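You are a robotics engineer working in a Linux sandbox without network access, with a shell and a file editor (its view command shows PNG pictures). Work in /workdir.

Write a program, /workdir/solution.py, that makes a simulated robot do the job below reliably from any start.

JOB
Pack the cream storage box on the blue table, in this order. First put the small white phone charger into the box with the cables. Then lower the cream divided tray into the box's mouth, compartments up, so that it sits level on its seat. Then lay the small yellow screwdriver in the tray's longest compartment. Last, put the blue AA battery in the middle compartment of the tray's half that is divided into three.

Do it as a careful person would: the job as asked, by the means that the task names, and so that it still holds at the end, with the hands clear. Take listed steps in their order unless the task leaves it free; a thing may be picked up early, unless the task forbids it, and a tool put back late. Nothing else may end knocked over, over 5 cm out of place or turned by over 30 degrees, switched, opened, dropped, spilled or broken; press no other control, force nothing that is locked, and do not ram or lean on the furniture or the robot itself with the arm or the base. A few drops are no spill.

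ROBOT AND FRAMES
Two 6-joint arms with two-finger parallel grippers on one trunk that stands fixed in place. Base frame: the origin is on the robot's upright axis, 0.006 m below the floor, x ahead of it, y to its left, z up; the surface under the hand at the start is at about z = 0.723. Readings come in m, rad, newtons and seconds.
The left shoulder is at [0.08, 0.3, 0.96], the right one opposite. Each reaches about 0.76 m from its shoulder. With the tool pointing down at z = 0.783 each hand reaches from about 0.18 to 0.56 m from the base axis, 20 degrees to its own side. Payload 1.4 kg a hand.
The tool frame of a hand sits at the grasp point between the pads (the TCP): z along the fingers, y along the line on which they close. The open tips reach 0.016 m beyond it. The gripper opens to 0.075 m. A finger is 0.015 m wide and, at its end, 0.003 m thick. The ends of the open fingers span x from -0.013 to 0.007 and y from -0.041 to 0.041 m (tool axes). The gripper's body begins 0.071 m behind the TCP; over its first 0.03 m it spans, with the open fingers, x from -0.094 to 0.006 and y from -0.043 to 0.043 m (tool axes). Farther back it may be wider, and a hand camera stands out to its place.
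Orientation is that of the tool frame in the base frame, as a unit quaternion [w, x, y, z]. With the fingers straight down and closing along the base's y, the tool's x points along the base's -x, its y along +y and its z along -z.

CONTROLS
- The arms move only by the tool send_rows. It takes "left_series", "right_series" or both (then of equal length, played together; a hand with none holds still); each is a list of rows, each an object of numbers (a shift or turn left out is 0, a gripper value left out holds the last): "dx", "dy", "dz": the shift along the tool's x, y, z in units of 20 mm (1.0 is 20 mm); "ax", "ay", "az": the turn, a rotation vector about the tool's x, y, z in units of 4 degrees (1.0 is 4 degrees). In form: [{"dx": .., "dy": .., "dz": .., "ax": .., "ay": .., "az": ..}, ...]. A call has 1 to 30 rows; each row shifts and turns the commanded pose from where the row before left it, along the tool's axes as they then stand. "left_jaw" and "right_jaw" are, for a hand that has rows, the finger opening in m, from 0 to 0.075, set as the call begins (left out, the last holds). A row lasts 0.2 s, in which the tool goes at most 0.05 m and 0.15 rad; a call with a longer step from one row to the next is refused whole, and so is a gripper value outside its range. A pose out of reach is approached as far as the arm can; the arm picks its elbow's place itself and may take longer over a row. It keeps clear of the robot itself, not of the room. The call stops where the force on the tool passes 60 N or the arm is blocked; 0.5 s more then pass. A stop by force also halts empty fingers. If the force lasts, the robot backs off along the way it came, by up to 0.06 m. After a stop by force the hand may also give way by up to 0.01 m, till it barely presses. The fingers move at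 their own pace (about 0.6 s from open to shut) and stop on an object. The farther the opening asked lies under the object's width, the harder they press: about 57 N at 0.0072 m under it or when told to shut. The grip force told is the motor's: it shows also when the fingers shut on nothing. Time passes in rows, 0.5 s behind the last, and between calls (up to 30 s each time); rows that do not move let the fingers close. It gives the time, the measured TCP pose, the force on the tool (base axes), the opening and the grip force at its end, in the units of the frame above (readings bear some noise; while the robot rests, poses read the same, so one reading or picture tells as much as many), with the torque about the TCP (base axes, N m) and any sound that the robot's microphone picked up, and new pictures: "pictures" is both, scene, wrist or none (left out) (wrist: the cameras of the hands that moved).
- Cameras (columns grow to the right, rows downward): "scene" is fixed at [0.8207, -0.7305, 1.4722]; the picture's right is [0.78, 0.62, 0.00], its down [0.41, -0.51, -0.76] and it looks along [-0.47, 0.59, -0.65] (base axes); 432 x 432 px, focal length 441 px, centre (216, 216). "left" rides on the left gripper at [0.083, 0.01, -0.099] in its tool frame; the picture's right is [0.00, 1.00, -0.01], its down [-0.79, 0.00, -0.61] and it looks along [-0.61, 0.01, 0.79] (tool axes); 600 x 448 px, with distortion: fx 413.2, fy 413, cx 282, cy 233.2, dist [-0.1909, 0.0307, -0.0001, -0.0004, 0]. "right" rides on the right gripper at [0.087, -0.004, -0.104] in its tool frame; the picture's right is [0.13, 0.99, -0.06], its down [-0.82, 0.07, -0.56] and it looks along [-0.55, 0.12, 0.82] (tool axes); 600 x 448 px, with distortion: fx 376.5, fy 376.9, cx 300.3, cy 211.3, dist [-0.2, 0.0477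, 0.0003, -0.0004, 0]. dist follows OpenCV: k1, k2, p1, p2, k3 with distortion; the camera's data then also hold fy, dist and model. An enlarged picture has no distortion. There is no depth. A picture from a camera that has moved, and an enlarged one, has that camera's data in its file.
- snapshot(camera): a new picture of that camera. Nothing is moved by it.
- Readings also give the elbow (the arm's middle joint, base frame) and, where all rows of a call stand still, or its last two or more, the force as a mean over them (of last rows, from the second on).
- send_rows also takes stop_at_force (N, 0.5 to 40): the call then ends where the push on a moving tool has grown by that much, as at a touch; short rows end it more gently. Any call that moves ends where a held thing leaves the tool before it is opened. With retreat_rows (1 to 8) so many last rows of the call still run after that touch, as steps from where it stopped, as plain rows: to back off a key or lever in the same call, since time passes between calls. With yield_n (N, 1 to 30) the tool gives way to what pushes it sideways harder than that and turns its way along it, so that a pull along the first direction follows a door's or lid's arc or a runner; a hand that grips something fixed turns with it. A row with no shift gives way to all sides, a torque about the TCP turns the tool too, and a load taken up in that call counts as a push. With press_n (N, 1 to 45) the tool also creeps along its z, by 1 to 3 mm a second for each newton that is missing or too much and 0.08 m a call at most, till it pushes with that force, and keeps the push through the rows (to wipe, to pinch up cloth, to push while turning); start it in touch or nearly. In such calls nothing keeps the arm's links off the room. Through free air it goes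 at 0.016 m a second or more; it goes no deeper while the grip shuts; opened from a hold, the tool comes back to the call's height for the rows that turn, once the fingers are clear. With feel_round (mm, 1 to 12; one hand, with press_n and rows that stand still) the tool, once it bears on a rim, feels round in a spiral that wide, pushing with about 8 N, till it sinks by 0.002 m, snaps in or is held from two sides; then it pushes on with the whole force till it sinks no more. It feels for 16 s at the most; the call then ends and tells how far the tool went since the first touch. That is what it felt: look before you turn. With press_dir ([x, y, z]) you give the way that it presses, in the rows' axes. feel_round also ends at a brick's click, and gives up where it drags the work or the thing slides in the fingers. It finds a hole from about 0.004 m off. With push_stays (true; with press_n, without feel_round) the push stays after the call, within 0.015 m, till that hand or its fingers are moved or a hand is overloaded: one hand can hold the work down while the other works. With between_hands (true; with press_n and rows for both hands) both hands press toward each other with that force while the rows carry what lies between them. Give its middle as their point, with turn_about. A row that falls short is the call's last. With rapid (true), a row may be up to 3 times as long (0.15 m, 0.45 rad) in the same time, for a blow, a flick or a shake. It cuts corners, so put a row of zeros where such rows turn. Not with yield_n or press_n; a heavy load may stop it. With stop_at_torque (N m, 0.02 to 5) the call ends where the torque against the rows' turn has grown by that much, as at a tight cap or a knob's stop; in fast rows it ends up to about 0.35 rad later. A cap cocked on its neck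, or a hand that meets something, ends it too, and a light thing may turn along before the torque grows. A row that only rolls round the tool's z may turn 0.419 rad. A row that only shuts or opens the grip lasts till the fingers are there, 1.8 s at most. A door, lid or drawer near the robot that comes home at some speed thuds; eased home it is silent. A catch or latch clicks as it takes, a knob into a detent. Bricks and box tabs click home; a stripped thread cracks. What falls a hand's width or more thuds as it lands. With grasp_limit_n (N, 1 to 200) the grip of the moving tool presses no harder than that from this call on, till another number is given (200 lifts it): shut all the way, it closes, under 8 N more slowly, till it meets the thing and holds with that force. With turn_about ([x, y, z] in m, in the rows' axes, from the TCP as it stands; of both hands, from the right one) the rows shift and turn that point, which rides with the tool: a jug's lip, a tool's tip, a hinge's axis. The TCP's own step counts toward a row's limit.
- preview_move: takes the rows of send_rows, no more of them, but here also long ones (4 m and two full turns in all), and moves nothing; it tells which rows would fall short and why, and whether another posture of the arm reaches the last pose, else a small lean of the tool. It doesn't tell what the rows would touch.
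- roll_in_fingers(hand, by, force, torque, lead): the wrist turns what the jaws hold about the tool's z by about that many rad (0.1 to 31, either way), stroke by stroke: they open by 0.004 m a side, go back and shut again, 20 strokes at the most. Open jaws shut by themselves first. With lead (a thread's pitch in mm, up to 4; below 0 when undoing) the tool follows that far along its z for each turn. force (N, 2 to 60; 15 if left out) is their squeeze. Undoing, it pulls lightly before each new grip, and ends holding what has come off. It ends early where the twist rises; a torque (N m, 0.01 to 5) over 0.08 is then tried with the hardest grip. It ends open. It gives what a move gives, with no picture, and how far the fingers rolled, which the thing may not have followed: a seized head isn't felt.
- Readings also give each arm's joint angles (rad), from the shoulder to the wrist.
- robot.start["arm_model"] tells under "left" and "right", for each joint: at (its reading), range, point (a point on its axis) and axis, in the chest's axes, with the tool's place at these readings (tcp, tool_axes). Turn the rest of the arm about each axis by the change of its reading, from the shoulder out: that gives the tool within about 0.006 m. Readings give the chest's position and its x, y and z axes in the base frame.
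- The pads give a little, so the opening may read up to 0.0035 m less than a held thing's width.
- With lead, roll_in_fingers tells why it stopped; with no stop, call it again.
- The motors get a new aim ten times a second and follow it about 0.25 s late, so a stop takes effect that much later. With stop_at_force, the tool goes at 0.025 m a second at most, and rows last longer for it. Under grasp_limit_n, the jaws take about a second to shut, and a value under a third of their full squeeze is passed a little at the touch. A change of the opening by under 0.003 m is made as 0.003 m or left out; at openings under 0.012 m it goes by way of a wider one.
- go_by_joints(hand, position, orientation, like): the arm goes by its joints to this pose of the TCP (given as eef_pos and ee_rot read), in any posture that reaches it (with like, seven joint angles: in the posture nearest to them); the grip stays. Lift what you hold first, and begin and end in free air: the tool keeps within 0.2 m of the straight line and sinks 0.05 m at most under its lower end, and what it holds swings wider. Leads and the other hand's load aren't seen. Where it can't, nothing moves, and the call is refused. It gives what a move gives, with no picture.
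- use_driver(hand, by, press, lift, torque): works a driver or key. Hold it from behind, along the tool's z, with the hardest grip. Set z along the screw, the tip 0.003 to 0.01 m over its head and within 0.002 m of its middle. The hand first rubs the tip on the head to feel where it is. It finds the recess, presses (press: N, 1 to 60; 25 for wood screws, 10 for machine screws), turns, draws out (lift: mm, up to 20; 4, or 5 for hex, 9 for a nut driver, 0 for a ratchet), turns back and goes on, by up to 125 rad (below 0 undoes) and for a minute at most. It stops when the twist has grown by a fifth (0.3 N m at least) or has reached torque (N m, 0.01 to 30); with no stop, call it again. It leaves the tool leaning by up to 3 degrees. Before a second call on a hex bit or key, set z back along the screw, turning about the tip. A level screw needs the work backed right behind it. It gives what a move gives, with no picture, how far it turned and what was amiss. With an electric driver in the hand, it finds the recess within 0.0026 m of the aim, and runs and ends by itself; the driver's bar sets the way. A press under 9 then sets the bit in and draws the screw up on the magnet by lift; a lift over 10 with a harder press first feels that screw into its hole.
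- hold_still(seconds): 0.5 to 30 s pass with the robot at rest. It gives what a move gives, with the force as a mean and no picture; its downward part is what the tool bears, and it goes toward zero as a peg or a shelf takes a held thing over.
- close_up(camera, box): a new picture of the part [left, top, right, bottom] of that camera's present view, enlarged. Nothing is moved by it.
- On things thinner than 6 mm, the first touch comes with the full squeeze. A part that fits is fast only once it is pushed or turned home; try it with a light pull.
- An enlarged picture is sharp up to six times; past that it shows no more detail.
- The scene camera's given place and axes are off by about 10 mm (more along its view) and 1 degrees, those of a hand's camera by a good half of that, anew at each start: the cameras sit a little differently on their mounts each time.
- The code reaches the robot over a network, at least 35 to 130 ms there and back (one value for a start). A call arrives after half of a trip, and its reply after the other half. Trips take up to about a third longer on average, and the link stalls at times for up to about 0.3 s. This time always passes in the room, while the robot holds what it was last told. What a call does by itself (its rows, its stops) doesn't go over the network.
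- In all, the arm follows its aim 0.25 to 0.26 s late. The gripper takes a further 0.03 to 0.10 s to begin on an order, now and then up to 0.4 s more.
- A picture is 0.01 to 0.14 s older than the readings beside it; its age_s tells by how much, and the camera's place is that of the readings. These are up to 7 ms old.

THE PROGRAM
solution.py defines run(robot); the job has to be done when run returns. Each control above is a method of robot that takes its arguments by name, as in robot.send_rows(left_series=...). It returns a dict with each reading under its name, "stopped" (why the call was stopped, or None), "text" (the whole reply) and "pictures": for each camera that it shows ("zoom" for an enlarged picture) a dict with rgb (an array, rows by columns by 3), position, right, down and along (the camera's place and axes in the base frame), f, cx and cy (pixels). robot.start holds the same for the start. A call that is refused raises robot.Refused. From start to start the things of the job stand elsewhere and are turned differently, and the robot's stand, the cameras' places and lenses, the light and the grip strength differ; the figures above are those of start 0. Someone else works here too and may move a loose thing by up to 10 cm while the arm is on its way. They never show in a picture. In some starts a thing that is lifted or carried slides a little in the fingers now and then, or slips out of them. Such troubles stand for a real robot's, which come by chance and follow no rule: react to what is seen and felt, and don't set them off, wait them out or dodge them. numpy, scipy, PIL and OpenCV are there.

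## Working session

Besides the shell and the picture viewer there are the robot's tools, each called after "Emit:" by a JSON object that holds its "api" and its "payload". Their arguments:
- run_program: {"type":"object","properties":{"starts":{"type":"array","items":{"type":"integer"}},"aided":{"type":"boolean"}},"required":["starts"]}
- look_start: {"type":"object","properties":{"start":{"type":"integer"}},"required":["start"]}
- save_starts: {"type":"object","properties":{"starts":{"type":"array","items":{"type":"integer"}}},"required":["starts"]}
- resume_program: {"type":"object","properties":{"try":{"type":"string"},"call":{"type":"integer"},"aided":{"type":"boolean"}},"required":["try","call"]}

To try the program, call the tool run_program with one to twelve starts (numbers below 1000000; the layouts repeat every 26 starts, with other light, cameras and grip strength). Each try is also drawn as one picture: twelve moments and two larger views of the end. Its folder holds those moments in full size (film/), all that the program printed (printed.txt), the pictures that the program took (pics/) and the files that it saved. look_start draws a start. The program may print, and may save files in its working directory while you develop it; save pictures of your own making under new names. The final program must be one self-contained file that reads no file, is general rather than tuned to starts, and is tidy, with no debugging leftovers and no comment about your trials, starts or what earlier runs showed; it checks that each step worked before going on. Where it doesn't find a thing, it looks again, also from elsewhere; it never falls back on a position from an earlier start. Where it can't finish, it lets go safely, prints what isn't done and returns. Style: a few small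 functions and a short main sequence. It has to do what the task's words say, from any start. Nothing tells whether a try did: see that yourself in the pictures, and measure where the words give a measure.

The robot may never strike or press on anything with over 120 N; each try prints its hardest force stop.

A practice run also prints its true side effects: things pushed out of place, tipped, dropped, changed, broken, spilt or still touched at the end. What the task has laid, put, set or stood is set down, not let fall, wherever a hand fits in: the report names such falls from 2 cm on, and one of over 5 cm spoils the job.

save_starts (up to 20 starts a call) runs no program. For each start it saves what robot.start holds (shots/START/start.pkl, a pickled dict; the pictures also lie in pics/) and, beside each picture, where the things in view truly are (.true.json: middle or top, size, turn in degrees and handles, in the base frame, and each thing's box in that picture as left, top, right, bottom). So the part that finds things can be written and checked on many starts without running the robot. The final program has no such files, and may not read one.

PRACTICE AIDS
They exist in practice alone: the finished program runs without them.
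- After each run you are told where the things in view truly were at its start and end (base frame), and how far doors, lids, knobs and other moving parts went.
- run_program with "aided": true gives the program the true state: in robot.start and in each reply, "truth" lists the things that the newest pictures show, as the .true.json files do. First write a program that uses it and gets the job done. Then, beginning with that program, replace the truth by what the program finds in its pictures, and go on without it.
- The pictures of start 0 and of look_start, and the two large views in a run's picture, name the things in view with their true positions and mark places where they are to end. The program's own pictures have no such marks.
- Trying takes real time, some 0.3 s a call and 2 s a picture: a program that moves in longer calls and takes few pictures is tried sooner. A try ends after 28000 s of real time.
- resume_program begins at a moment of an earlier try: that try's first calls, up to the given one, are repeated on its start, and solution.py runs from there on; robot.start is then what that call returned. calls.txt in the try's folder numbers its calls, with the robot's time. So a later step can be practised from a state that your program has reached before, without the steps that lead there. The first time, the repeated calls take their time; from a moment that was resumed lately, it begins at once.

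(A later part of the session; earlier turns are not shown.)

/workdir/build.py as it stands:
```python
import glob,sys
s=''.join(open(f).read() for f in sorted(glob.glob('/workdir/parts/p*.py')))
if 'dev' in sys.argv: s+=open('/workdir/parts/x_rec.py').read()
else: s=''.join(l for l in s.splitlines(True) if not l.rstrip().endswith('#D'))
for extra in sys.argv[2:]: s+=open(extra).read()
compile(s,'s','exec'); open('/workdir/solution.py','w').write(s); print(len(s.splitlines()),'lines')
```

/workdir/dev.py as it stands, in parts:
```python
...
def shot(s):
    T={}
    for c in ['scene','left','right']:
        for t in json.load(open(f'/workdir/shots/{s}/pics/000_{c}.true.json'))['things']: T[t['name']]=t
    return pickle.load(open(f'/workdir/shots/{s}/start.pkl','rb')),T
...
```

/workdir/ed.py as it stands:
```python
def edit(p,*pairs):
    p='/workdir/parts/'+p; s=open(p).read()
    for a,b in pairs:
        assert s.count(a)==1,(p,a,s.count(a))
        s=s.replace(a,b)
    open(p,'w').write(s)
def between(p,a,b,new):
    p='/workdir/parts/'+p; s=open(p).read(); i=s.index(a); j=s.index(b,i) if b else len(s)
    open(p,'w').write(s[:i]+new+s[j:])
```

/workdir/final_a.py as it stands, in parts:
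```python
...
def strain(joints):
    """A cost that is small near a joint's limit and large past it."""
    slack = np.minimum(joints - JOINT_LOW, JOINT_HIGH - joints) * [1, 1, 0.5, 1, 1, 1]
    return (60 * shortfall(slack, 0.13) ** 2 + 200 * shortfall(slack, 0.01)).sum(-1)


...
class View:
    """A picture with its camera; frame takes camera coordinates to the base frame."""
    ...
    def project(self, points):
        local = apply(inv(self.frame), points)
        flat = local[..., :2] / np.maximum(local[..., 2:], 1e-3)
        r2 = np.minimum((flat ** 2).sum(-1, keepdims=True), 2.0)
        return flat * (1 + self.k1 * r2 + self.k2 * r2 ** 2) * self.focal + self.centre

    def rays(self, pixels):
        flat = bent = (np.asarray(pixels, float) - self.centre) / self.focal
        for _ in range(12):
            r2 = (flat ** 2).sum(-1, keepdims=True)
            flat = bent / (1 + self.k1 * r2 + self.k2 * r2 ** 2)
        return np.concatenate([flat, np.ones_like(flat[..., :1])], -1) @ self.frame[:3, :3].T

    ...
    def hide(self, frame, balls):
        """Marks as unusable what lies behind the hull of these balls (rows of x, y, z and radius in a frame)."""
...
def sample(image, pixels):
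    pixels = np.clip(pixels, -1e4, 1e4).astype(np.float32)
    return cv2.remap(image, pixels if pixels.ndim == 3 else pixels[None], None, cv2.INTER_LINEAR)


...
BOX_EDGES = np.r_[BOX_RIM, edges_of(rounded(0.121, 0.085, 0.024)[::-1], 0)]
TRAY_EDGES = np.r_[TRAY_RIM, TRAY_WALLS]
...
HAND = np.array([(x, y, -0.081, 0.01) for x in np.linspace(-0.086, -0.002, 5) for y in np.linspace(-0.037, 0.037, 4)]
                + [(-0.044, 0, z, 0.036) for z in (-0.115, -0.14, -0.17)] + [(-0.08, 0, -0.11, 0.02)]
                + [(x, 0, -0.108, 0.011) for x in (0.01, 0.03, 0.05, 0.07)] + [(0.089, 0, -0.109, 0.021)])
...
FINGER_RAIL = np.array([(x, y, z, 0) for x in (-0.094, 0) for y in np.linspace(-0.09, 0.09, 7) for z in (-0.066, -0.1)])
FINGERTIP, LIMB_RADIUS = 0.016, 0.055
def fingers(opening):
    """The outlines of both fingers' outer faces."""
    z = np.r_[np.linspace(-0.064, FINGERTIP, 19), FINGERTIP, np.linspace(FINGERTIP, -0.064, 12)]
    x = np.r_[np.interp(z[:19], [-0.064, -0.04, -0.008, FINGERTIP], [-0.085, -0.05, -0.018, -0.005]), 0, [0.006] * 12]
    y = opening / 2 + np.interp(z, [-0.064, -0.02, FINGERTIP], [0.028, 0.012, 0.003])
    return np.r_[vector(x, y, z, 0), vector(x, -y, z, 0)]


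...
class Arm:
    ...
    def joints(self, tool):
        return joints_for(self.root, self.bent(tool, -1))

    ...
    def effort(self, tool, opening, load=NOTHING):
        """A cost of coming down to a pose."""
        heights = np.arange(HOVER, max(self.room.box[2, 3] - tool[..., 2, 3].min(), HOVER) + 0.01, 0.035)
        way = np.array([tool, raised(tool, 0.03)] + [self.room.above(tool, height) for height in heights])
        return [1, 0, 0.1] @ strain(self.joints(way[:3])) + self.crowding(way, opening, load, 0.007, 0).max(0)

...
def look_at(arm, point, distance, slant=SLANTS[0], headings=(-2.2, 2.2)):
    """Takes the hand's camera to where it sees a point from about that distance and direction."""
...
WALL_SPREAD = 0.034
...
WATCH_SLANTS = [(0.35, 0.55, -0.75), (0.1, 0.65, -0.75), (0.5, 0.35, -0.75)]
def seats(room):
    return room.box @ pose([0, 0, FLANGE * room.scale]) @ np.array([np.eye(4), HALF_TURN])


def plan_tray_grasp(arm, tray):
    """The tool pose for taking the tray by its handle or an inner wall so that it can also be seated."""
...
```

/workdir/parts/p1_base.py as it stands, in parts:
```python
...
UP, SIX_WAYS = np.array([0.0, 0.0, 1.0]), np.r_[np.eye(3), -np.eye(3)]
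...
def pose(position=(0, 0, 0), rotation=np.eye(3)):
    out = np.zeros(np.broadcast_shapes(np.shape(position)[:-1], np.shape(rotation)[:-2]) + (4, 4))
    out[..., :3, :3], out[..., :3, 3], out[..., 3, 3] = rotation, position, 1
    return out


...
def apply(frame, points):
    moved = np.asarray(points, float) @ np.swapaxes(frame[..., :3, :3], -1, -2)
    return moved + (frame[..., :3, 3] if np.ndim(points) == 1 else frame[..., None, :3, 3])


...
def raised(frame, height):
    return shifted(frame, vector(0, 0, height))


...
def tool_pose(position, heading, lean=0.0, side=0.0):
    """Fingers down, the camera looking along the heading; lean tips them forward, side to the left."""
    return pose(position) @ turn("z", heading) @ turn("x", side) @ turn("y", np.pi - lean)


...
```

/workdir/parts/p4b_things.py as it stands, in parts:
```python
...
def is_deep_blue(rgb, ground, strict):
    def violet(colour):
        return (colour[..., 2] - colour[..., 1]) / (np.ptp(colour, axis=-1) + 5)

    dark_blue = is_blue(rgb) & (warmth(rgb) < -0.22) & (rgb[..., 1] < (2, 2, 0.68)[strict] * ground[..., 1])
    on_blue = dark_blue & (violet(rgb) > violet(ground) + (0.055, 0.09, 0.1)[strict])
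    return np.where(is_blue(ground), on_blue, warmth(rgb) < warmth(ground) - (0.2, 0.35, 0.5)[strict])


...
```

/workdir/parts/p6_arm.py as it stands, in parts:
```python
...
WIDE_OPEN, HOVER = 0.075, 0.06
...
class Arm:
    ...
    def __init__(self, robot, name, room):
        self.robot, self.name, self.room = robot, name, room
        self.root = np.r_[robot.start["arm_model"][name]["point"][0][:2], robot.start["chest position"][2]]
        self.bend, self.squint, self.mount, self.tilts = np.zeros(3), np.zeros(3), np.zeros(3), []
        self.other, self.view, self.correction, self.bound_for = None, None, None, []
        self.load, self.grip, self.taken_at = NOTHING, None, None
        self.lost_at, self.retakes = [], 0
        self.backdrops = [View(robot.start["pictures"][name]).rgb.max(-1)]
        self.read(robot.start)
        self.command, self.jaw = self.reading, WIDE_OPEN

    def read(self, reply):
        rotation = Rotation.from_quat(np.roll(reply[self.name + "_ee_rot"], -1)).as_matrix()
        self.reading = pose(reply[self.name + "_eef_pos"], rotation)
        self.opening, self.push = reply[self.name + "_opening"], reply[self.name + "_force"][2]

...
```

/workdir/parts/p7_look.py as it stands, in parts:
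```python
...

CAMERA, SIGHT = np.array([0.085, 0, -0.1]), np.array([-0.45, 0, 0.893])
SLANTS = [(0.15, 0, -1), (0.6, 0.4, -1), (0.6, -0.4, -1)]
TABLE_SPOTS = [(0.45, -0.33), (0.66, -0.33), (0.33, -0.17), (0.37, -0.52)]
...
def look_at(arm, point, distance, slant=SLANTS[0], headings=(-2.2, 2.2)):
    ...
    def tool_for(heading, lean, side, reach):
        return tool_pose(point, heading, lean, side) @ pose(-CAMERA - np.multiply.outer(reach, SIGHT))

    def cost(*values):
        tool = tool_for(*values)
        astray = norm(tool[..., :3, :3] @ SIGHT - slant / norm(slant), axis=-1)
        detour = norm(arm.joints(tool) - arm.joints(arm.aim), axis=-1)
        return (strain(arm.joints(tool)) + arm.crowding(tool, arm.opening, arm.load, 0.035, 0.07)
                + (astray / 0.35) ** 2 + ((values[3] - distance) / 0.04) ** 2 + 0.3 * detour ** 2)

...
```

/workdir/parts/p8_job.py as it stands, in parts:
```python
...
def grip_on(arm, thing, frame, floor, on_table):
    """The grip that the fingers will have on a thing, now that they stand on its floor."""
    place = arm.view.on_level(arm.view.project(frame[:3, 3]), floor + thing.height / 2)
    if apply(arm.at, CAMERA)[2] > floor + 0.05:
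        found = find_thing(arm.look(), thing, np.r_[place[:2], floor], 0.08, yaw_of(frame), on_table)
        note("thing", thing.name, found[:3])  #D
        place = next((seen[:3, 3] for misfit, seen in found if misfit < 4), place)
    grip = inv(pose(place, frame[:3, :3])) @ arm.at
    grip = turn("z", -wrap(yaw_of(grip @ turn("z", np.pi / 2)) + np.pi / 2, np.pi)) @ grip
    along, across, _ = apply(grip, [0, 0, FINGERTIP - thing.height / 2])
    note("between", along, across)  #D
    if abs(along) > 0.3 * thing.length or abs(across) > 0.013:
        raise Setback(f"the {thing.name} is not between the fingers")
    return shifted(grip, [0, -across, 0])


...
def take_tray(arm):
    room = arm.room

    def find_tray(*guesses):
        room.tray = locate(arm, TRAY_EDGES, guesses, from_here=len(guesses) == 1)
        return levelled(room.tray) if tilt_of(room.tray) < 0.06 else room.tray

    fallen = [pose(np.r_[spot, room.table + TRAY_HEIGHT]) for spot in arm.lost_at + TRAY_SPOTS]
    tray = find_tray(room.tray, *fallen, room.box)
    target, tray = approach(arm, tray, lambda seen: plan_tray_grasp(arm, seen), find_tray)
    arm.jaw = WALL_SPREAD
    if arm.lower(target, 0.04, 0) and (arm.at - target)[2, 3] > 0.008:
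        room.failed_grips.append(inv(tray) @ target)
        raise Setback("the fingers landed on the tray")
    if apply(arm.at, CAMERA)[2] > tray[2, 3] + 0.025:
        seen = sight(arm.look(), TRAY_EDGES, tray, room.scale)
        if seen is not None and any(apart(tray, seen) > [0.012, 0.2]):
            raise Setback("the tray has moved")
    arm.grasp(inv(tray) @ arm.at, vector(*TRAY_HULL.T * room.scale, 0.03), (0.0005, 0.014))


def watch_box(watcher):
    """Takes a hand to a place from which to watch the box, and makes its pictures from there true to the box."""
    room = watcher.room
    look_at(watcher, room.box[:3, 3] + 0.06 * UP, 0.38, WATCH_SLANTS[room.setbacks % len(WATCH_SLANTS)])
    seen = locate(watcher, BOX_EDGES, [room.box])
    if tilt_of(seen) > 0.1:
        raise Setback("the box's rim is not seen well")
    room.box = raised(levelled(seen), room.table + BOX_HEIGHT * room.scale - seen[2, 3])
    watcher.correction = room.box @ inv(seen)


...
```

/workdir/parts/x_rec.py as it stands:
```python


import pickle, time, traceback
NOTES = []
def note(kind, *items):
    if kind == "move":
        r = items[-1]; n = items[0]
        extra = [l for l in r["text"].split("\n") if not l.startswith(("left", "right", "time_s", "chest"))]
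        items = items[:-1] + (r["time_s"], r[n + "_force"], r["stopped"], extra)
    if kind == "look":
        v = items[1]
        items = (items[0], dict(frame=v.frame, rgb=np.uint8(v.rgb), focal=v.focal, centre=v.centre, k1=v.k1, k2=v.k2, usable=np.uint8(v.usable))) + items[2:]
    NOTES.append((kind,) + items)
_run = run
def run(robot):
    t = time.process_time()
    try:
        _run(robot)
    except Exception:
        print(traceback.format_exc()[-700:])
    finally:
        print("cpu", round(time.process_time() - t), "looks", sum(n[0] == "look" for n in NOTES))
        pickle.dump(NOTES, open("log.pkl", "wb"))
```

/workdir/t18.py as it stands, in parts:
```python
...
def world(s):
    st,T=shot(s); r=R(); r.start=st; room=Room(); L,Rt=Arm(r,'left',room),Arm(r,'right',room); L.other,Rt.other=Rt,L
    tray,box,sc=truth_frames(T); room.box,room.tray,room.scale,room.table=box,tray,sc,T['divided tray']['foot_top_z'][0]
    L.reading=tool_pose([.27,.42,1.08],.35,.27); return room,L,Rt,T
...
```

View /workdir/v/a.png

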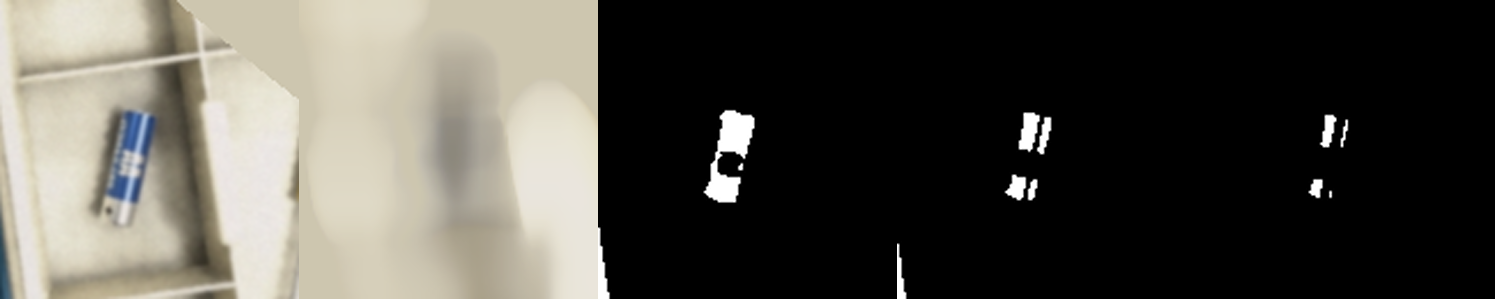

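```bash
cd /workdir; cat t21.py; python - <<'E'
from ed import *
edit('p4b_things.py',("(0.2, 0.35, 0.5)[strict]","(0.2, 0.3, 0.4)[strict]"))
edit('p6_arm.py',("""        self.backdrops = [View(robot.start["pictures"][name]).rgb.max(-1)]
        self.read(robot.start)
        self.command, self.jaw = self.reading, WIDE_OPEN
""","""        self.read(robot.start)
        self.command, self.jaw = self.reading, WIDE_OPEN
        view = View(robot.start["pictures"][name])
        view.frame = inv(self.reading) @ view.frame
        gaze = view.rays([view.project(FINGERTIP * UP)[0], 0.34 * len(view.rgb)])
        self.eye, self.gaze, self.backdrops = view.eye, gaze / norm(gaze), [view.rgb.max(-1)]
"""))
edit('p7_look.py',("CAMERA, SIGHT = np.array([0.085, 0, -0.1]), np.array([-0.45, 0, 0.893])\n",""),
("pose(-CAMERA - np.multiply.outer(reach, SIGHT))","pose(-arm.eye - np.multiply.outer(reach, arm.gaze))"),
("@ SIGHT - slant","@ arm.gaze - slant"))
edit('p8_job.py',("apply(arm.at, CAMERA)[2] > floor","apply(arm.at, arm.eye)[2] > floor"),("apply(arm.at, CAMERA)[2] > tray","apply(arm.at, arm.eye)[2] > tray"))
E
cat dev.py | head -30
```

```text
"""offline plan costs: t21.py layouts..."""
from t18 import *
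def thing_frame(T,name,th,flip):
    t=T[name]; F=pose(t['centre'])@turn('z',np.radians(t['yaw']+flip))@pose([-th.middle,0,0]); F[2,3]=t['foot_top_z'][0]+th.height/2; return F
def d(arm,t): return 't%.0f r%.0f e%.2f/%.2f'%(180-np.degrees(tilt_of(t)),np.degrees(np.arcsin(t[2,1])),arm.joints(t)[2],arm.joints(raised(t,.06))[2])
def clear(arm,t,o): return (arm.room.distance(apply(t,fingers(o)[:,:3]))).min()*1000
for s in map(int,sys.argv[1:]):
    room,L,R,T=world(s); sc=room.scale; print(s)
    def small(name,th,flip,spot,lee):
        F=thing_frame(T,name,th,flip)
        try: t=plan_grasp(R,th,F,spot,lee)
        except Setback: print('  ',name,'NONE'); return
        c=last['grasp'][2]; g=inv(F)@t; g=turn("z", -wrap(yaw_of(g @ turn("z", np.pi / 2)) + np.pi / 2, np.pi)) @ g
        p,pc=plan_place(R,th,g,spot,min(lee,.03))
        print('  ',th.name,'c%.0f pick'%c,d(R,t),'place c%.0f'%pc,d(R,p),'rise%.0f'%(last['place'][1][2]*1000),'clear%.0f'%clear(R,p,th.width+.01))
    small('phone charger',CHARGER,180,room.box@pose([0,0,CABLES*sc]),.04)
    R.reading=tool_pose([.27,-.42,1.08],-.35,.27)
    t=plan_tray_grasp(L,room.tray); g=inv(room.tray)@t; seat=seats(room)[L.effort(seats(room)@g,WALL_SPREAD).argmin()]
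    print('   tray c%.0f'%last['grasp'][2],tl(g),d(L,t),'seat',d(L,seat@g))
    room.tray=seat
    for name,th,flip,c in (('small screwdriver',SCREWDRIVER,0,LONG_COMPARTMENT),('aa battery',BATTERY,180,MIDDLE_COMPARTMENT)):
        small(name,th,flip,seat@pose([c[0]*sc,c[1]*sc,TRAY_FLOOR*sc]),.02)
import glob,pickle,json,time,sys
for _f in sorted(glob.glob('/workdir/parts/p*.py')): exec(compile(open(_f).read(),_f,'exec'))
from mont import mont
def note(*a): pass
np.set_printoptions(precision=4,suppress=True,linewidth=170)
SEAT="tray seat in the storage box's mouth"
def truth_frames(T):
    tr=T['divided tray']; s=tr['size'][0]/.25
    tray=pose(np.array(tr['centre'])+[0,0,.02*s])@turn('z',np.radians(tr['yaw']))
    box=pose(np.array(T[SEAT]['top'])+[0,0,.036*s])@turn('z',np.radians(T[SEAT]['yaw']+90))
    return tray,box,s
def draw(view,items,im=None,k=1):
    if im is None: im=cv2.resize(view.rgb.astype(np.uint8)[...,::-1].copy(),None,fx=k,fy=k,interpolation=cv2.INTER_CUBIC)
    for pts,col in items:
        for p in view.project(pts):
            if np.abs(p).max()<5000: cv2.circle(im,(int(round((p[0]+.5)*k-.5)),int(round((p[1]+.5)*k-.5))),1,col,-1)
    return im
def shot(s):
    T={}
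    for c in ['scene','left','right']:
        for t in json.load(open(f'/workdir/shots/{s}/pics/000_{c}.true.json'))['things']: T[t['name']]=t
    return pickle.load(open(f'/workdir/shots/{s}/start.pkl','rb')),T
def multi(v,M,F,s,r=.02,n=3):
    c=[fit_edges(v,M,shifted(F,[x,y,0]),s,(.016,.012,.008,.005,.003,.002,.002)) for x in np.linspace(-r,r,n) for y in np.linspace(-r,r,n)]
    return max(c,key=lambda a:a[1]*a[2]**.3)
```

```bash
cd /workdir; sed -n 1,14p t18.py; cat > t27.py <<'E'
"""predicted watcher visibility"""
from t18 import *
from multiprocessing import Pool
def one(s):
    room,L,R,T=world(s); sc=room.scale; st=shot(s)[0]
    v0=View(st['pictures']['right']); rel=inv(pose(st['right_eef_pos'],Rotation.from_quat(np.roll(st['right_ee_rot'],-1)).as_matrix()))@v0.frame
    P=tool_pose([.27,-.42,1.08],-.35,.27); R.reading=R.command=P
    t=plan_tray_grasp(L,room.tray); g=inv(room.tray)@t; seat=seats(room)[L.effort(seats(room)@g,WALL_SPREAD).argmin()]
    L.reading=t; L.bound_for=[raised(seat@g,h) for h in (0,.11)]
    got=[]; R.travel=got.append; R.look=lambda:None
    new=(R.eye,R.gaze); out=[]
    for (R.eye,R.gaze),h,dist in (((np.array([.085,0,-.1]),np.array([-.45,0,.893])),.06,.38),(new,.06,.38),(new,.03,.38),(new,.03,.42)):
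      for slant in WATCH_SLANTS:
        look_at(R,room.box[:3,3]+h*UP,dist,slant); tool=got[-1]; res=[]
        for M,F,hand in ((BOX_EDGES,room.box,t),(TRAY_EDGES,raised(seat,.1),raised(seat@g,.1)),(TRAY_EDGES,raised(seat,.046),raised(seat@g,.046))):
            v=View(st['pictures']['right']); v.frame=tool@rel
            for outer in np.split(fingers(.075),2): v.hide(tool,np.r_[outer,outer*[1,0,1,1]+[0,np.sign(outer[0,1])*.0375,0,0]])
            v.hide(tool,FINGER_RAIL); v.hide(hand,np.r_[fingers(.005),HAND])
            res.append((sample(v.usable,v.project(apply(F,M[:,:3]*sc)))>.99).mean())
        out.append(res+[strain(R.joints(tool))])
    return out
with Pool(2) as p: A=np.array(p.map(one,range(40))).reshape(40,4,3,4)
np.save('v/t27.npy',A)
for k in range(4):
    for j in range(3): print(k,j,'min',A[:,k,j].min(0)[:3].round(2),'p15',np.percentile(A[:,k,j],15,axis=0)[:3].round(2),'mean',A[:,k,j].mean(0).round(2),'maxstrain',A[:,k,j,3].max().round(1))
E
time python t27.py
```

```text
"""near-wall grasp planning"""
from lv import *
class R: pass
def world(s):
    st,T=shot(s); r=R(); r.start=st; room=Room(); L,Rt=Arm(r,'left',room),Arm(r,'right',room); L.other,Rt.other=Rt,L
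    tray,box,sc=truth_frames(T); room.box,room.tray,room.scale,room.table=box,tray,sc,T['divided tray']['foot_top_z'][0]
    L.reading=tool_pose([.27,.42,1.08],.35,.27); return room,L,Rt,T
last={}
import dev
def nt(k,*a): last[k]=a
dev.note=nt
def show(arm,th,F):
    room=arm.room; spot=room.box@pose([0,0,CABLES if th is CHARGER else -.033]); out=''
    room.berth=.008
0 0 min [0.59 0.39 0.33] p15 [0.69 0.61 0.54] mean [0.85 0.64 0.62 0.  ] maxstrain 0.0
0 1 min [0.62 0.47 0.43] p15 [0.73 0.58 0.57] mean [0.86 0.65 0.65 0.  ] maxstrain 0.0
0 2 min [0.65 0.27 0.29] p15 [0.75 0.5  0.49] mean [0.87 0.6  0.58 0.01] maxstrain 0.0
1 0 min [0.67 0.39 0.38] p15 [0.78 0.61 0.6 ] mean [0.87 0.66 0.64 0.  ] maxstrain 0.0
1 1 min [0.66 0.4  0.46] p15 [0.8  0.6  0.63] mean [0.87 0.66 0.67 0.  ] maxstrain 0.0
1 2 min [0.67 0.34 0.23] p15 [0.82 0.55 0.52] mean [0.9  0.62 0.58 0.01] maxstrain 0.1
2 0 min [0.67 0.39 0.38] p15 [0.81 0.55 0.59] mean [0.9  0.62 0.65 0.  ] maxstrain 0.0
2 1 min [0.68 0.46 0.44] p15 [0.83 0.56 0.65] mean [0.9  0.63 0.68 0.  ] maxstrain 0.0
2 2 min [0.77 0.36 0.27] p15 [0.87 0.56 0.53] mean [0.9  0.61 0.58 0.  ] maxstrain 0.0
3 0 min [0.77 0.36 0.42] p15 [0.89 0.59 0.62] mean [0.94 0.63 0.66 0.  ] maxstrain 0.1
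3 1 min [0.73 0.39 0.44] p15 [0.9  0.57 0.65] mean [0.94 0.64 0.68 0.  ] maxstrain 0.1
3 2 min [0.8  0.34 0.31] p15 [0.87 0.56 0.52] mean [0.92 0.62 0.61 0.01] maxstrain 0.1
real	0m35.660s
user	1m7.521s
sys	0m2.293s
```

```bash
cd /workdir; python - <<'E'
from ed import *
edit('p8_job.py',("room.box[:3, 3] + 0.06 * UP, 0.38,","room.box[:3, 3] + 0.03 * UP, 0.4,"))
E
python build.py; python - <<'E'
import re
s=open('/workdir/solution.py').read()
for m in re.finditer(r'\n\n\n\n',s): print(repr(s[m.start()-80:m.end()+60]))
E
python build.py dev
```

```text
1233 lines
'w, high)]\n    costs = cost(*pool.T)\n    return pool[costs.argmin()], costs.min()\n\n\n\n# ----------------------------------------------------------'
1275 lines
```

Emit:
{"api": "run_program", "payload": {"starts": [237,243,244,245,246,247,248,249,250,251,252,253]}}

```text
start 237: the program ran to its end; ended at 479 s after 294 calls; force stops 0; side effects: none; picture: runs/028_start237/film.png
truly, at the start (base frame, m): phone charger middle [0.344, -0.296, 0.717], turned 112.0 degrees; divided tray middle [0.484, 0.315, 0.726], turned 159.0 degrees; tray seat in the storage box's mouth top [0.508, -0.041, 0.822], turned -6.0 degrees; small screwdriver middle [0.544, -0.393, 0.713], turned 123.0 degrees; long tray compartment top [0.469, 0.361, 0.71], turned 159.0 degrees; aa battery middle [0.489, -0.296, 0.714], turned -97.0 degrees; middle tray compartment top [0.464, 0.283, 0.71], turned 159.0 degrees; coiled cable USB plug middle [0.436, -0.119, 0.776], turned -172.0 degrees; black audio cable middle [0.468, -0.121, 0.775]; grey cable middle [0.46, -0.117, 0.768]; first audio cable jack middle [0.479, -0.078, 0.782], turned -68.0 degrees; laptop power adapter middle [0.53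, -0.093, 0.782], turned -97.0 degrees; monitor power adapter middle [0.463, -0.073, 0.754], turned 85.0 degrees; thin black cable middle [0.477, -0.066, 0.772]; coiled cable jack middle [0.449, -0.047, 0.784], turned 11.0 degrees; coiled black cable middle [0.483, -0.051, 0.783]
truly, at the end (base frame, m): divided tray middle [0.508, -0.04, 0.841], turned 84.0 degrees; tray seat in the storage box's mouth top [0.508, -0.041, 0.822], turned -6.0 degrees; small screwdriver middle [0.555, -0.009, 0.831], turned 111.0 degrees; long tray compartment top [0.548, -0.014, 0.825], turned 84.0 degrees; aa battery middle [0.479, -0.022, 0.832], turned 110.0 degrees; middle tray compartment top [0.471, -0.029, 0.825], turned 84.0 degrees
truly, parts that move: blower switch slides from 0 (shut) to 8 (open) mm: -0 at the start, -0 to -0 on the way, -0 at the end; lid carry handle turns from 0 (shut) to 180 (open) degrees: -0 at the start, -0 to -0 on the way, -0 at the end; right lid latch turns from 0 (shut) to 100 (open) degrees: 91.7 at the start, 91.7 to 91.7 on the way, 91.7 at the end; left lid latch turns from 0 (shut) to 100 (open) degrees: 0.1 at the start, 0.1 to 0.1 on the way, 0.1 at the end
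Setback: the left arm did not get there: out of reach
Setback: the fingers landed on the tray
Setback: the fingers landed on the tray
Setback: the fingers landed on the tray
Setback: the fingers landed on the tray
The box is packed.
cpu 58 looks 58

start 243: the program ran to its end; ended at 341 s after 209 calls; force stops 0; side effects: none; picture: runs/028_start243/film.png
truly, at the start (base frame, m): phone charger middle [0.32, -0.35, 0.725], turned 119.0 degrees; divided tray middle [0.416, 0.218, 0.733], turned -138.0 degrees; tray seat in the storage box's mouth top [0.444, -0.097, 0.831], turned -7.0 degrees; small screwdriver middle [0.445, -0.306, 0.72], turned -133.0 degrees; long tray compartment top [0.367, 0.225, 0.717], turned -138.0 degrees; aa battery middle [0.289, -0.263, 0.721], turned -133.0 degrees; middle tray compartment top [0.435, 0.184, 0.717], turned -138.0 degrees; black audio cable middle [0.403, -0.179, 0.783]; first audio cable jack middle [0.415, -0.135, 0.79], turned -68.0 degrees; laptop power adapter middle [0.467, -0.151, 0.79], turned -98.0 degrees; thin cable jack middle [0.442, -0.146, 0.781], turned 179.0 degrees; thin black cable middle [0.413, -0.123, 0.781]; monitor power adapter middle [0.399, -0.129, 0.762], turned 84.0 degrees; router power adapter middle [0.458, -0.138, 0.762], turned 84.0 degrees; coiled black cable middle [0.419, -0.107, 0.792]; coiled cable jack middle [0.385, -0.104, 0.792], turned 11.0 degrees
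truly, at the end (base frame, m): divided tray middle [0.446, -0.095, 0.85], turned -97.0 degrees; tray seat in the storage box's mouth top [0.444, -0.097, 0.831], turned -7.0 degrees; small screwdriver middle [0.407, -0.117, 0.839], turned 110.0 degrees; long tray compartment top [0.405, -0.122, 0.834], turned -97.0 degrees; aa battery middle [0.48, -0.113, 0.841], turned -104.0 degrees; middle tray compartment top [0.482, -0.107, 0.834], turned -97.0 degrees
truly, parts that move: left lid latch turns from 0 (shut) to 100 (open) degrees: 0.2 at the start, 0.2 to 0.2 on the way, 0.2 at the end; blower switch slides from 0 (shut) to 8 (open) mm: -0 at the start, -0 to -0 on the way, -0 at the end; right lid latch turns from 0 (shut) to 100 (open) degrees: 86.7 at the start, 86.7 to 86.7 on the way, 86.7 at the end; blower fan turns from 0 (shut) to 360 (open) degrees: 0 at the start, 0 to 0 on the way, 0 at the end; lid carry handle turns from 0 (shut) to 180 (open) degrees: -0 at the start, -0 to -0 on the way, -0 at the end
Setback: it slipped out of the fingers
The box is packed.
cpu 36 looks 37

start 244: the program ran to its end; ended at 305 s after 187 calls; force stops 0; side effects: none; picture: runs/028_start244/film.png
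truly, at the start (base frame, m): phone charger middle [0.386, -0.326, 0.786], turned -18.0 degrees; divided tray middle [0.479, 0.352, 0.795], turned 93.0 degrees; tray seat in the storage box's mouth top [0.453, -0.003, 0.902], turned 160.0 degrees; small screwdriver middle [0.48, -0.452, 0.781], turned 74.0 degrees; long tray compartment top [0.518, 0.388, 0.778], turned 93.0 degrees; aa battery middle [0.37, -0.222, 0.783], turned 132.0 degrees; middle tray compartment top [0.437, 0.358, 0.778], turned 93.0 degrees; blower cord middle [0.409, -0.078, 0.855]; hot air blower middle [0.425, -0.078, 0.841], turned 165.0 degrees; laptop power adapter middle [0.441, 0.059, 0.857], turned 70.0 degrees; blower plug middle [0.398, -0.018, 0.844], turned -54.0 degrees; storage box middle [0.453, -0.003, 0.857], turned 160.0 degrees; coiled black cable middle [0.482, 0.002, 0.859]; wide paint brush middle [0.688, -0.322, 0.783], turned -91.0 degrees; storage box lid middle [0.733, 0.269, 0.801], turned -92.0 degrees; left lid latch middle [0.738, 0.419, 0.787], turned to 0.1 degrees (shut 0.0, open 100.0)
truly, at the end (base frame, m): divided tray middle [0.451, -0.005, 0.923], turned 70.0 degrees; tray seat in the storage box's mouth top [0.453, -0.003, 0.902], turned 160.0 degrees; aa battery middle [0.414, 0.02, 0.913], turned 140.0 degrees
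truly, parts that move: left lid latch turns from 0 (shut) to 100 (open) degrees: 0.1 at the start, 0.1 to 0.1 on the way, 0.1 at the end; lid carry handle turns from 0 (shut) to 180 (open) degrees: -0 at the start, -0 to -0 on the way, -0 at the end; blower switch slides from 0 (shut) to 9 (open) mm: -0 at the start, -0 to -0 on the way, -0 at the end; blower fan turns from 0 (shut) to 360 (open) degrees: 0 at the start, 0 to 0 on the way, 0 at the end; right lid latch turns from 0 (shut) to 100 (open) degrees: 86.5 at the start, 86.5 to 86.5 on the way, 86.5 at the end
The box is packed.
cpu 39 looks 35

start 245: the program ran to its end; ended at 297 s after 182 calls; force stops 0; side effects: none; picture: runs/028_start245/film.png
truly, at the start (base frame, m): phone charger middle [0.61, -0.284, 0.732], turned 144.0 degrees; divided tray middle [0.509, 0.288, 0.741], turned -174.0 degrees; tray seat in the storage box's mouth top [0.543, -0.069, 0.84], turned 8.0 degrees; small screwdriver middle [0.634, -0.385, 0.727], turned 168.0 degrees; long tray compartment top [0.473, 0.323, 0.724], turned -174.0 degrees; aa battery middle [0.545, -0.343, 0.728], turned 134.0 degrees; middle tray compartment top [0.505, 0.249, 0.724], turned -174.0 degrees; grey cable middle [0.515, -0.158, 0.784]; black audio cable middle [0.523, -0.16, 0.791]; first audio cable jack middle [0.524, -0.114, 0.799], turned -54.0 degrees; coiled cable jack middle [0.486, -0.09, 0.801], turned 25.0 degrees; monitor power adapter middle [0.506, -0.112, 0.77], turned 99.0 degrees; thin black cable middle [0.518, -0.102, 0.789]; coiled black cable middle [0.52, -0.086, 0.8]; laptop power adapter middle [0.578, -0.116, 0.799], turned -83.0 degrees; router power adapter middle [0.566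, -0.105, 0.77], turned 99.0 degrees
truly, at the end (base frame, m): divided tray middle [0.544, -0.071, 0.859], turned -82.0 degrees; tray seat in the storage box's mouth top [0.543, -0.069, 0.84], turned 7.0 degrees; small screwdriver middle [0.51, -0.109, 0.849], turned -88.0 degrees; long tray compartment top [0.51, -0.108, 0.843], turned -82.0 degrees; aa battery middle [0.584, -0.086, 0.85], turned -172.0 degrees; middle tray compartment top [0.583, -0.074, 0.843], turned -82.0 degrees
truly, parts that move: blower switch slides from 0 (shut) to 9 (open) mm: -0 at the start, -0 to -0 on the way, -0 at the end; blower fan turns from 0 (shut) to 360 (open) degrees: -0 at the start, -0 to -0 on the way, 0 at the end; left lid latch turns from 0 (shut) to 100 (open) degrees: 0.2 at the start, 0.2 to 0.2 on the way, 0.2 at the end; lid carry handle turns from 0 (shut) to 180 (open) degrees: -0 at the start, -0 to -0 on the way, -0 at the end; right lid latch turns from 0 (shut) to 100 (open) degrees: 91.2 at the start, 91.2 to 91.2 on the way, 91.2 at the end
The box is packed.
cpu 34 looks 34

start 246: the program ran to its end; ended at 311 s after 192 calls; force stops 0; side effects: none; picture: runs/028_start246/film.png
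truly, at the start (base frame, m): phone charger middle [0.515, -0.277, 0.798], turned 61.0 degrees; divided tray middle [0.588, 0.272, 0.808], turned -16.0 degrees; tray seat in the storage box's mouth top [0.567, -0.071, 0.916], turned -3.0 degrees; small screwdriver middle [0.718, -0.341, 0.793], turned 63.0 degrees; long tray compartment top [0.609, 0.222, 0.79], turned -16.0 degrees; aa battery middle [0.615, -0.265, 0.795], turned -120.0 degrees; middle tray compartment top [0.608, 0.31, 0.79], turned -16.0 degrees; coiled cable USB plug middle [0.492, -0.163, 0.864], turned -168.0 degrees; grey cable middle [0.519, -0.159, 0.855]; black audio cable middle [0.528, -0.163, 0.862]; thin cable USB plug middle [0.53, -0.149, 0.86], turned -154.0 degrees; grey cable USB plug middle [0.551, -0.158, 0.867], turned -90.0 degrees; first audio cable jack middle [0.538, -0.114, 0.871], turned -64.0 degrees; monitor power adapter middle [0.52, -0.109, 0.84], turned 89.0 degrees; coiled cable jack middle [0.501, -0.082, 0.873], turned 15.0 degrees; thin black cable middle [0.534, -0.101, 0.86]
truly, at the end (base frame, m): divided tray middle [0.568, -0.07, 0.937], turned -93.0 degrees; tray seat in the storage box's mouth top [0.567, -0.071, 0.916], turned -3.0 degrees; small screwdriver middle [0.531, -0.099, 0.925], turned 88.0 degrees; long tray compartment top [0.524, -0.102, 0.919], turned -93.0 degrees; aa battery middle [0.607, -0.063, 0.927], turned 175.0 degrees; middle tray compartment top [0.609, -0.081, 0.919], turned -93.0 degrees
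truly, parts that move: blower switch slides from 0 (shut) to 9 (open) mm: -0 at the start, -0 to -0 on the way, -0 at the end
The box is packed.
cpu 32 looks 30

start 247: the program ran to its end; ended at 293 s after 179 calls; force stops 0; side effects: none; picture: runs/028_start247/film.png
truly, at the start (base frame, m): phone charger middle [0.414, -0.308, 0.731], turned -178.0 degrees; divided tray middle [0.396, 0.345, 0.74], turned -81.0 degrees; tray seat in the storage box's mouth top [0.465, 0.021, 0.84], turned -9.0 degrees; small screwdriver middle [0.595, -0.276, 0.726], turned -22.0 degrees; long tray compartment top [0.362, 0.308, 0.723], turned -81.0 degrees; aa battery middle [0.483, -0.341, 0.727], turned 60.0 degrees; middle tray compartment top [0.435, 0.344, 0.723], turned -81.0 degrees; blower cord middle [0.492, 0.097, 0.796]; hot air blower middle [0.477, 0.095, 0.783], turned -5.0 degrees; modem middle [0.459, 0.055, 0.739], turned 81.0 degrees; laptop power adapter middle [0.486, -0.035, 0.798], turned -99.0 degrees; blower plug middle [0.513, 0.044, 0.786], turned 136.0 degrees; storage box middle [0.465, 0.021, 0.798], turned -9.0 degrees; coiled black cable middle [0.438, 0.011, 0.8]; router power adapter middle [0.477, -0.021, 0.769], turned 82.0 degrees; storage box lid middle [0.678, 0.323, 0.745], turned -86.0 degrees
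truly, at the end (base frame, m): divided tray middle [0.464, 0.022, 0.86], turned 81.0 degrees; tray seat in the storage box's mouth top [0.465, 0.021, 0.84], turned -9.0 degrees; small screwdriver middle [0.514, 0.05, 0.849], turned 99.0 degrees; long tray compartment top [0.507, 0.048, 0.843], turned 81.0 degrees; aa battery middle [0.428, 0.039, 0.85], turned 112.0 degrees; middle tray compartment top [0.426, 0.036, 0.843], turned 81.0 degrees
truly, parts that move: lid carry handle turns from 0 (shut) to 180 (open) degrees: -0 at the start, -0 to -0 on the way, -0 at the end; right lid latch turns from 0 (shut) to 100 (open) degrees: 91.6 at the start, 91.6 to 91.6 on the way, 91.6 at the end; blower switch slides from 0 (shut) to 9 (open) mm: -0 at the start, -0 to -0 on the way, -0 at the end; left lid latch turns from 0 (shut) to 100 (open) degrees: 0.1 at the start, 0.1 to 0.1 on the way, 0.1 at the end
The box is packed.
cpu 36 looks 33

start 248: the program ran to its end; ended at 317 s after 202 calls; force stops 0; side effects: none; picture: runs/028_start248/film.png
truly, at the start (base frame, m): phone charger middle [0.387, -0.201, 0.718], turned 63.0 degrees; divided tray middle [0.397, 0.312, 0.726], turned -139.0 degrees; tray seat in the storage box's mouth top [0.445, 0.035, 0.825], turned 0.0 degrees; small screwdriver middle [0.465, -0.335, 0.713], turned 86.0 degrees; long tray compartment top [0.348, 0.32, 0.71], turned -139.0 degrees; aa battery middle [0.461, -0.252, 0.714], turned 167.0 degrees; middle tray compartment top [0.416, 0.278, 0.71], turned -139.0 degrees; blower cord middle [0.46, 0.114, 0.782]; hot air blower middle [0.446, 0.109, 0.769], turned 4.0 degrees; blower plug middle [0.488, 0.065, 0.772], turned 143.0 degrees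; modem middle [0.434, 0.068, 0.726], turned 90.0 degrees; storage box middle [0.445, 0.035, 0.783], turned 0.0 degrees; coiled black cable middle [0.42, 0.022, 0.785]; storage box lid middle [0.655, 0.328, 0.731], turned -87.0 degrees; laptop power adapter middle [0.474, -0.015, 0.784], turned -91.0 degrees; wide paint brush middle [0.661, -0.226, 0.715], turned -85.0 degrees
truly, at the end (base frame, m): divided tray middle [0.444, 0.037, 0.844], turned 90.0 degrees; tray seat in the storage box's mouth top [0.445, 0.035, 0.825], turned 0.0 degrees; small screwdriver middle [0.481, 0.073, 0.834], turned 111.0 degrees; long tray compartment top [0.482, 0.068, 0.828], turned 90.0 degrees
truly, parts that move: lid carry handle turns from 0 (shut) to 180 (open) degrees: -0 at the start, -0 to -0 on the way, -0 at the end; right lid latch turns from 0 (shut) to 100 (open) degrees: 86.6 at the start, 86.6 to 86.6 on the way, 86.6 at the end; blower switch slides from 0 (shut) to 9 (open) mm: -0 at the start, -0 to -0 on the way, -0 at the end
The box is packed.
cpu 40 looks 41

start 249: the program ran to its end; ended at 282 s after 180 calls; force stops 0; side effects: none; picture: runs/028_start249/film.png
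truly, at the start (base frame, m): phone charger middle [0.354, -0.27, 0.738], turned -168.0 degrees; divided tray middle [0.472, 0.303, 0.747], turned -27.0 degrees; tray seat in the storage box's mouth top [0.441, -0.077, 0.848], turned 0.0 degrees; small screwdriver middle [0.417, -0.363, 0.734], turned -1.0 degrees; long tray compartment top [0.483, 0.254, 0.731], turned -27.0 degrees; aa battery middle [0.511, -0.41, 0.735], turned -7.0 degrees; middle tray compartment top [0.497, 0.334, 0.731], turned -27.0 degrees; coiled cable USB plug middle [0.376, -0.167, 0.799], turned -165.0 degrees; black audio cable middle [0.409, -0.165, 0.798]; grey cable middle [0.401, -0.162, 0.791]; first audio cable jack middle [0.416, -0.119, 0.806], turned -61.0 degrees; laptop power adapter middle [0.471, -0.129, 0.806], turned -91.0 degrees; thin black cable middle [0.412, -0.107, 0.796]; monitor power adapter middle [0.399, -0.115, 0.777], turned 91.0 degrees; router power adapter middle [0.46, -0.117, 0.777], turned 91.0 degrees; coiled cable jack middle [0.381, -0.091, 0.808], turned 17.0 degrees
truly, at the end (base frame, m): divided tray middle [0.44, -0.077, 0.868], turned -90.0 degrees; tray seat in the storage box's mouth top [0.441, -0.077, 0.848], turned 0.0 degrees; small screwdriver middle [0.402, -0.109, 0.857], turned 90.0 degrees; aa battery middle [0.477, -0.072, 0.858], turned -67.0 degrees; middle tray compartment top [0.479, -0.085, 0.851], turned -90.0 degrees
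truly, parts that move: blower switch slides from 0 (shut) to 9 (open) mm: -0 at the start, -0 to -0 on the way, -0 at the end; left lid latch turns from 0 (shut) to 100 (open) degrees: 0 at the start, 0 to 0 on the way, 0 at the end; lid carry handle turns from 0 (shut) to 180 (open) degrees: -0 at the start, -0 to -0 on the way, -0 at the end; right lid latch turns from 0 (shut) to 100 (open) degrees: 86.6 at the start, 86.6 to 86.6 on the way, 86.6 at the end
The box is packed.
cpu 33 looks 33

start 250: the program ran to its end; ended at 324 s after 196 calls; force stops 0; side effects: none; picture: runs/028_start250/film.png
truly, at the start (base frame, m): phone charger middle [0.309, -0.316, 0.714], turned -52.0 degrees; divided tray middle [0.491, 0.225, 0.723], turned 82.0 degrees; tray seat in the storage box's mouth top [0.427, -0.095, 0.819], turned 4.0 degrees; small screwdriver middle [0.447, -0.318, 0.71], turned -65.0 degrees; long tray compartment top [0.532, 0.251, 0.707], turned 82.0 degrees; aa battery middle [0.313, -0.379, 0.711], turned 117.0 degrees; middle tray compartment top [0.455, 0.237, 0.707], turned 82.0 degrees; black audio cable middle [0.404, -0.181, 0.772]; first audio cable jack middle [0.406, -0.137, 0.779], turned -56.0 degrees; thin cable jack middle [0.435, -0.142, 0.77], turned -169.0 degrees; laptop power adapter middle [0.46, -0.142, 0.779], turned -86.0 degrees; thin black cable middle [0.402, -0.125, 0.769]; monitor power adapter middle [0.39, -0.134, 0.751], turned 96.0 degrees; coiled cable jack middle [0.371, -0.113, 0.781], turned 22.0 degrees; coiled black cable middle [0.405, -0.109, 0.78]; router power adapter middle [0.448, -0.131, 0.751], turned 95.0 degrees
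truly, at the end (base frame, m): divided tray middle [0.427, -0.094, 0.838], turned 94.0 degrees
truly, parts that move: blower switch slides from 0 (shut) to 8 (open) mm: -0 at the start, -0 to -0 on the way, -0 at the end; left lid latch turns from 0 (shut) to 100 (open) degrees: 0.1 at the start, 0.1 to 0.1 on the way, 0.1 at the end; lid carry handle turns from 0 (shut) to 180 (open) degrees: -0 at the start, -0 to -0 on the way, -0 at the end; right lid latch turns from 0 (shut) to 100 (open) degrees: 95.3 at the start, 95.3 to 95.3 on the way, 95.3 at the end; blower fan turns from 0 (shut) to 360 (open) degrees: -0 at the start, -0 to -0 on the way, -0 at the end
The box is packed.
cpu 36 looks 39

start 251: the program ran to its end; ended at 314 s after 184 calls; force stops 0; side effects: none; picture: runs/028_start251/film.png
truly, at the start (base frame, m): phone charger middle [0.314, -0.407, 0.739], turned -42.0 degrees; divided tray middle [0.464, 0.229, 0.748], turned 5.0 degrees; tray seat in the storage box's mouth top [0.466, -0.136, 0.847], turned 175.0 degrees; small screwdriver middle [0.465, -0.379, 0.734], turned -174.0 degrees; long tray compartment top [0.499, 0.194, 0.731], turned 5.0 degrees; aa battery middle [0.327, -0.316, 0.736], turned 173.0 degrees; middle tray compartment top [0.468, 0.268, 0.731], turned 5.0 degrees; blower cord middle [0.444, -0.214, 0.804]; blower plug middle [0.42, -0.162, 0.794], turned -41.0 degrees; hot air blower middle [0.459, -0.211, 0.791], turned 178.0 degrees; storage box middle [0.466, -0.136, 0.805], turned 175.0 degrees; coiled black cable middle [0.492, -0.125, 0.807]; laptop power adapter middle [0.441, -0.083, 0.806], turned 84.0 degrees; router power adapter middle [0.451, -0.096, 0.777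], turned -94.0 degrees; black audio cable middle [0.505, -0.052, 0.798]; left lid latch middle [0.717, 0.296, 0.74], turned to 0.2 degrees (shut 0.0, open 100.0)
truly, at the end (base frame, m): divided tray middle [0.465, -0.138, 0.867], turned 85.0 degrees; tray seat in the storage box's mouth top [0.466, -0.136, 0.847], turned 175.0 degrees; small screwdriver middle [0.509, -0.109, 0.856], turned -92.0 degrees; long tray compartment top [0.506, -0.109, 0.851], turned 85.0 degrees; aa battery middle [0.426, -0.129, 0.857], turned -92.0 degrees; middle tray compartment top [0.427, -0.127, 0.851], turned 85.0 degrees; storage box middle [0.466, -0.136, 0.805], turned 175.0 degrees
truly, parts that move: left lid latch turns from 0 (shut) to 100 (open) degrees: 0.2 at the start, 0.2 to 0.2 on the way, 0.2 at the end; blower switch slides from 0 (shut) to 9 (open) mm: -0 at the start, -0 to -0 on the way, -0 at the end; blower fan turns from 0 (shut) to 360 (open) degrees: -0 at the start, -0 to -0 on the way, 0 at the end; lid carry handle turns from 0 (shut) to 180 (open) degrees: -0 at the start, -0 to -0 on the way, -0 at the end; right lid latch turns from 0 (shut) to 100 (open) degrees: 86.7 at the start, 86.7 to 86.7 on the way, 86.7 at the end
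The box is packed.
cpu 34 looks 34

start 252: the program ran to its end; ended at 318 s after 190 calls; force stops 0; side effects: none; picture: runs/028_start252/film.png
truly, at the start (base frame, m): phone charger middle [0.415, -0.243, 0.812], turned 20.0 degrees; divided tray middle [0.447, 0.323, 0.822], turned -56.0 degrees; tray seat in the storage box's mouth top [0.465, -0.037, 0.931], turned -170.0 degrees; small screwdriver middle [0.491, -0.306, 0.807], turned -62.0 degrees; long tray compartment top [0.432, 0.271, 0.804], turned -56.0 degrees; aa battery middle [0.478, -0.386, 0.808], turned -67.0 degrees; middle tray compartment top [0.487, 0.34, 0.804], turned -56.0 degrees; blower cord middle [0.463, -0.126, 0.882]; hot air blower middle [0.477, -0.118, 0.869], turned -167.0 degrees; blower plug middle [0.423, -0.077, 0.872], turned -25.0 degrees; storage box middle [0.465, -0.037, 0.885], turned -170.0 degrees; laptop power adapter middle [0.424, 0.013, 0.885], turned 99.0 degrees; coiled black cable middle [0.489, -0.018, 0.887]; wide paint brush middle [0.689, -0.322, 0.809], turned -92.0 degrees; storage box lid middle [0.74, 0.285, 0.827], turned -92.0 degrees; left lid latch middle [0.746, 0.439, 0.813], turned to 0.1 degrees (shut 0.0, open 100.0)
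truly, at the end (base frame, m): divided tray middle [0.466, -0.035, 0.952], turned -80.0 degrees; tray seat in the storage box's mouth top [0.465, -0.037, 0.931], turned -170.0 degrees; aa battery middle [0.498, -0.03, 0.941], turned 12.0 degrees
truly, parts that move: left lid latch turns from 0 (shut) to 100 (open) degrees: 0.1 at the start, 0.1 to 0.1 on the way, 0.1 at the end; right lid latch turns from 0 (shut) to 100 (open) degrees: 86.7 at the start, 86.7 to 86.7 on the way, 86.7 at the end; blower switch slides from 0 (shut) to 9 (open) mm: -0 at the start, -0 to -0 on the way, -0 at the end; blower fan turns from 0 (shut) to 360 (open) degrees: 0 at the start, 0 to 0 on the way, 0 at the end
The box is packed.
cpu 32 looks 31

start 253: the program ran to its end; ended at 316 s after 192 calls; force stops 0; side effects: none; picture: runs/028_start253/film.png
truly, at the start (base frame, m): phone charger middle [0.446, -0.323, 0.792], turned 72.0 degrees; divided tray middle [0.467, 0.283, 0.801], turned 179.0 degrees; tray seat in the storage box's mouth top [0.463, -0.012, 0.909], turned 104.0 degrees; small screwdriver middle [0.577, -0.302, 0.787], turned 157.0 degrees; long tray compartment top [0.434, 0.325, 0.783], turned 179.0 degrees; aa battery middle [0.488, -0.232, 0.788], turned 174.0 degrees; middle tray compartment top [0.458, 0.241, 0.783], turned 179.0 degrees; coiled cable jack middle [0.493, -0.071, 0.866], turned 122.0 degrees; hot air blower middle [0.385, -0.031, 0.848], turned 110.0 degrees; coiled black cable middle [0.484, -0.034, 0.866]; modem middle [0.432, -0.033, 0.801], turned -166.0 degrees; blower cord middle [0.376, -0.017, 0.861]; monitor power adapter middle [0.514, -0.045, 0.833], turned -164.0 degrees; blower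 plug middle [0.42, 0.025, 0.85], turned -109.0 degrees; thin black cable middle [0.502, -0.034, 0.853]; storage box middle [0.463, -0.012, 0.864], turned 104.0 degrees
truly, at the end (base frame, m): divided tray middle [0.464, -0.012, 0.93], turned -166.0 degrees; tray seat in the storage box's mouth top [0.463, -0.012, 0.909], turned 104.0 degrees; small screwdriver middle [0.415, 0.011, 0.919], turned -136.0 degrees; long tray compartment top [0.421, 0.02, 0.912], turned -166.0 degrees; aa battery middle [0.471, -0.055, 0.92], turned -44.0 degrees; middle tray compartment top [0.466, -0.054, 0.912], turned -166.0 degrees
truly, parts that move: blower switch slides from 0 (shut) to 9 (open) mm: -0 at the start, -0 to -0 on the way, -0 at the end; lid carry handle turns from 0 (shut) to 180 (open) degrees: -0 at the start, -0 to -0 on the way, -0 at the end; right lid latch turns from 0 (shut) to 100 (open) degrees: 86.6 at the start, 86.6 to 86.6 on the way, 86.6 at the end; left lid latch turns from 0 (shut) to 100 (open) degrees: 0.2 at the start, 0.2 to 0.2 on the way, 0.2 at the end
The box is packed.
cpu 35 looks 32
```

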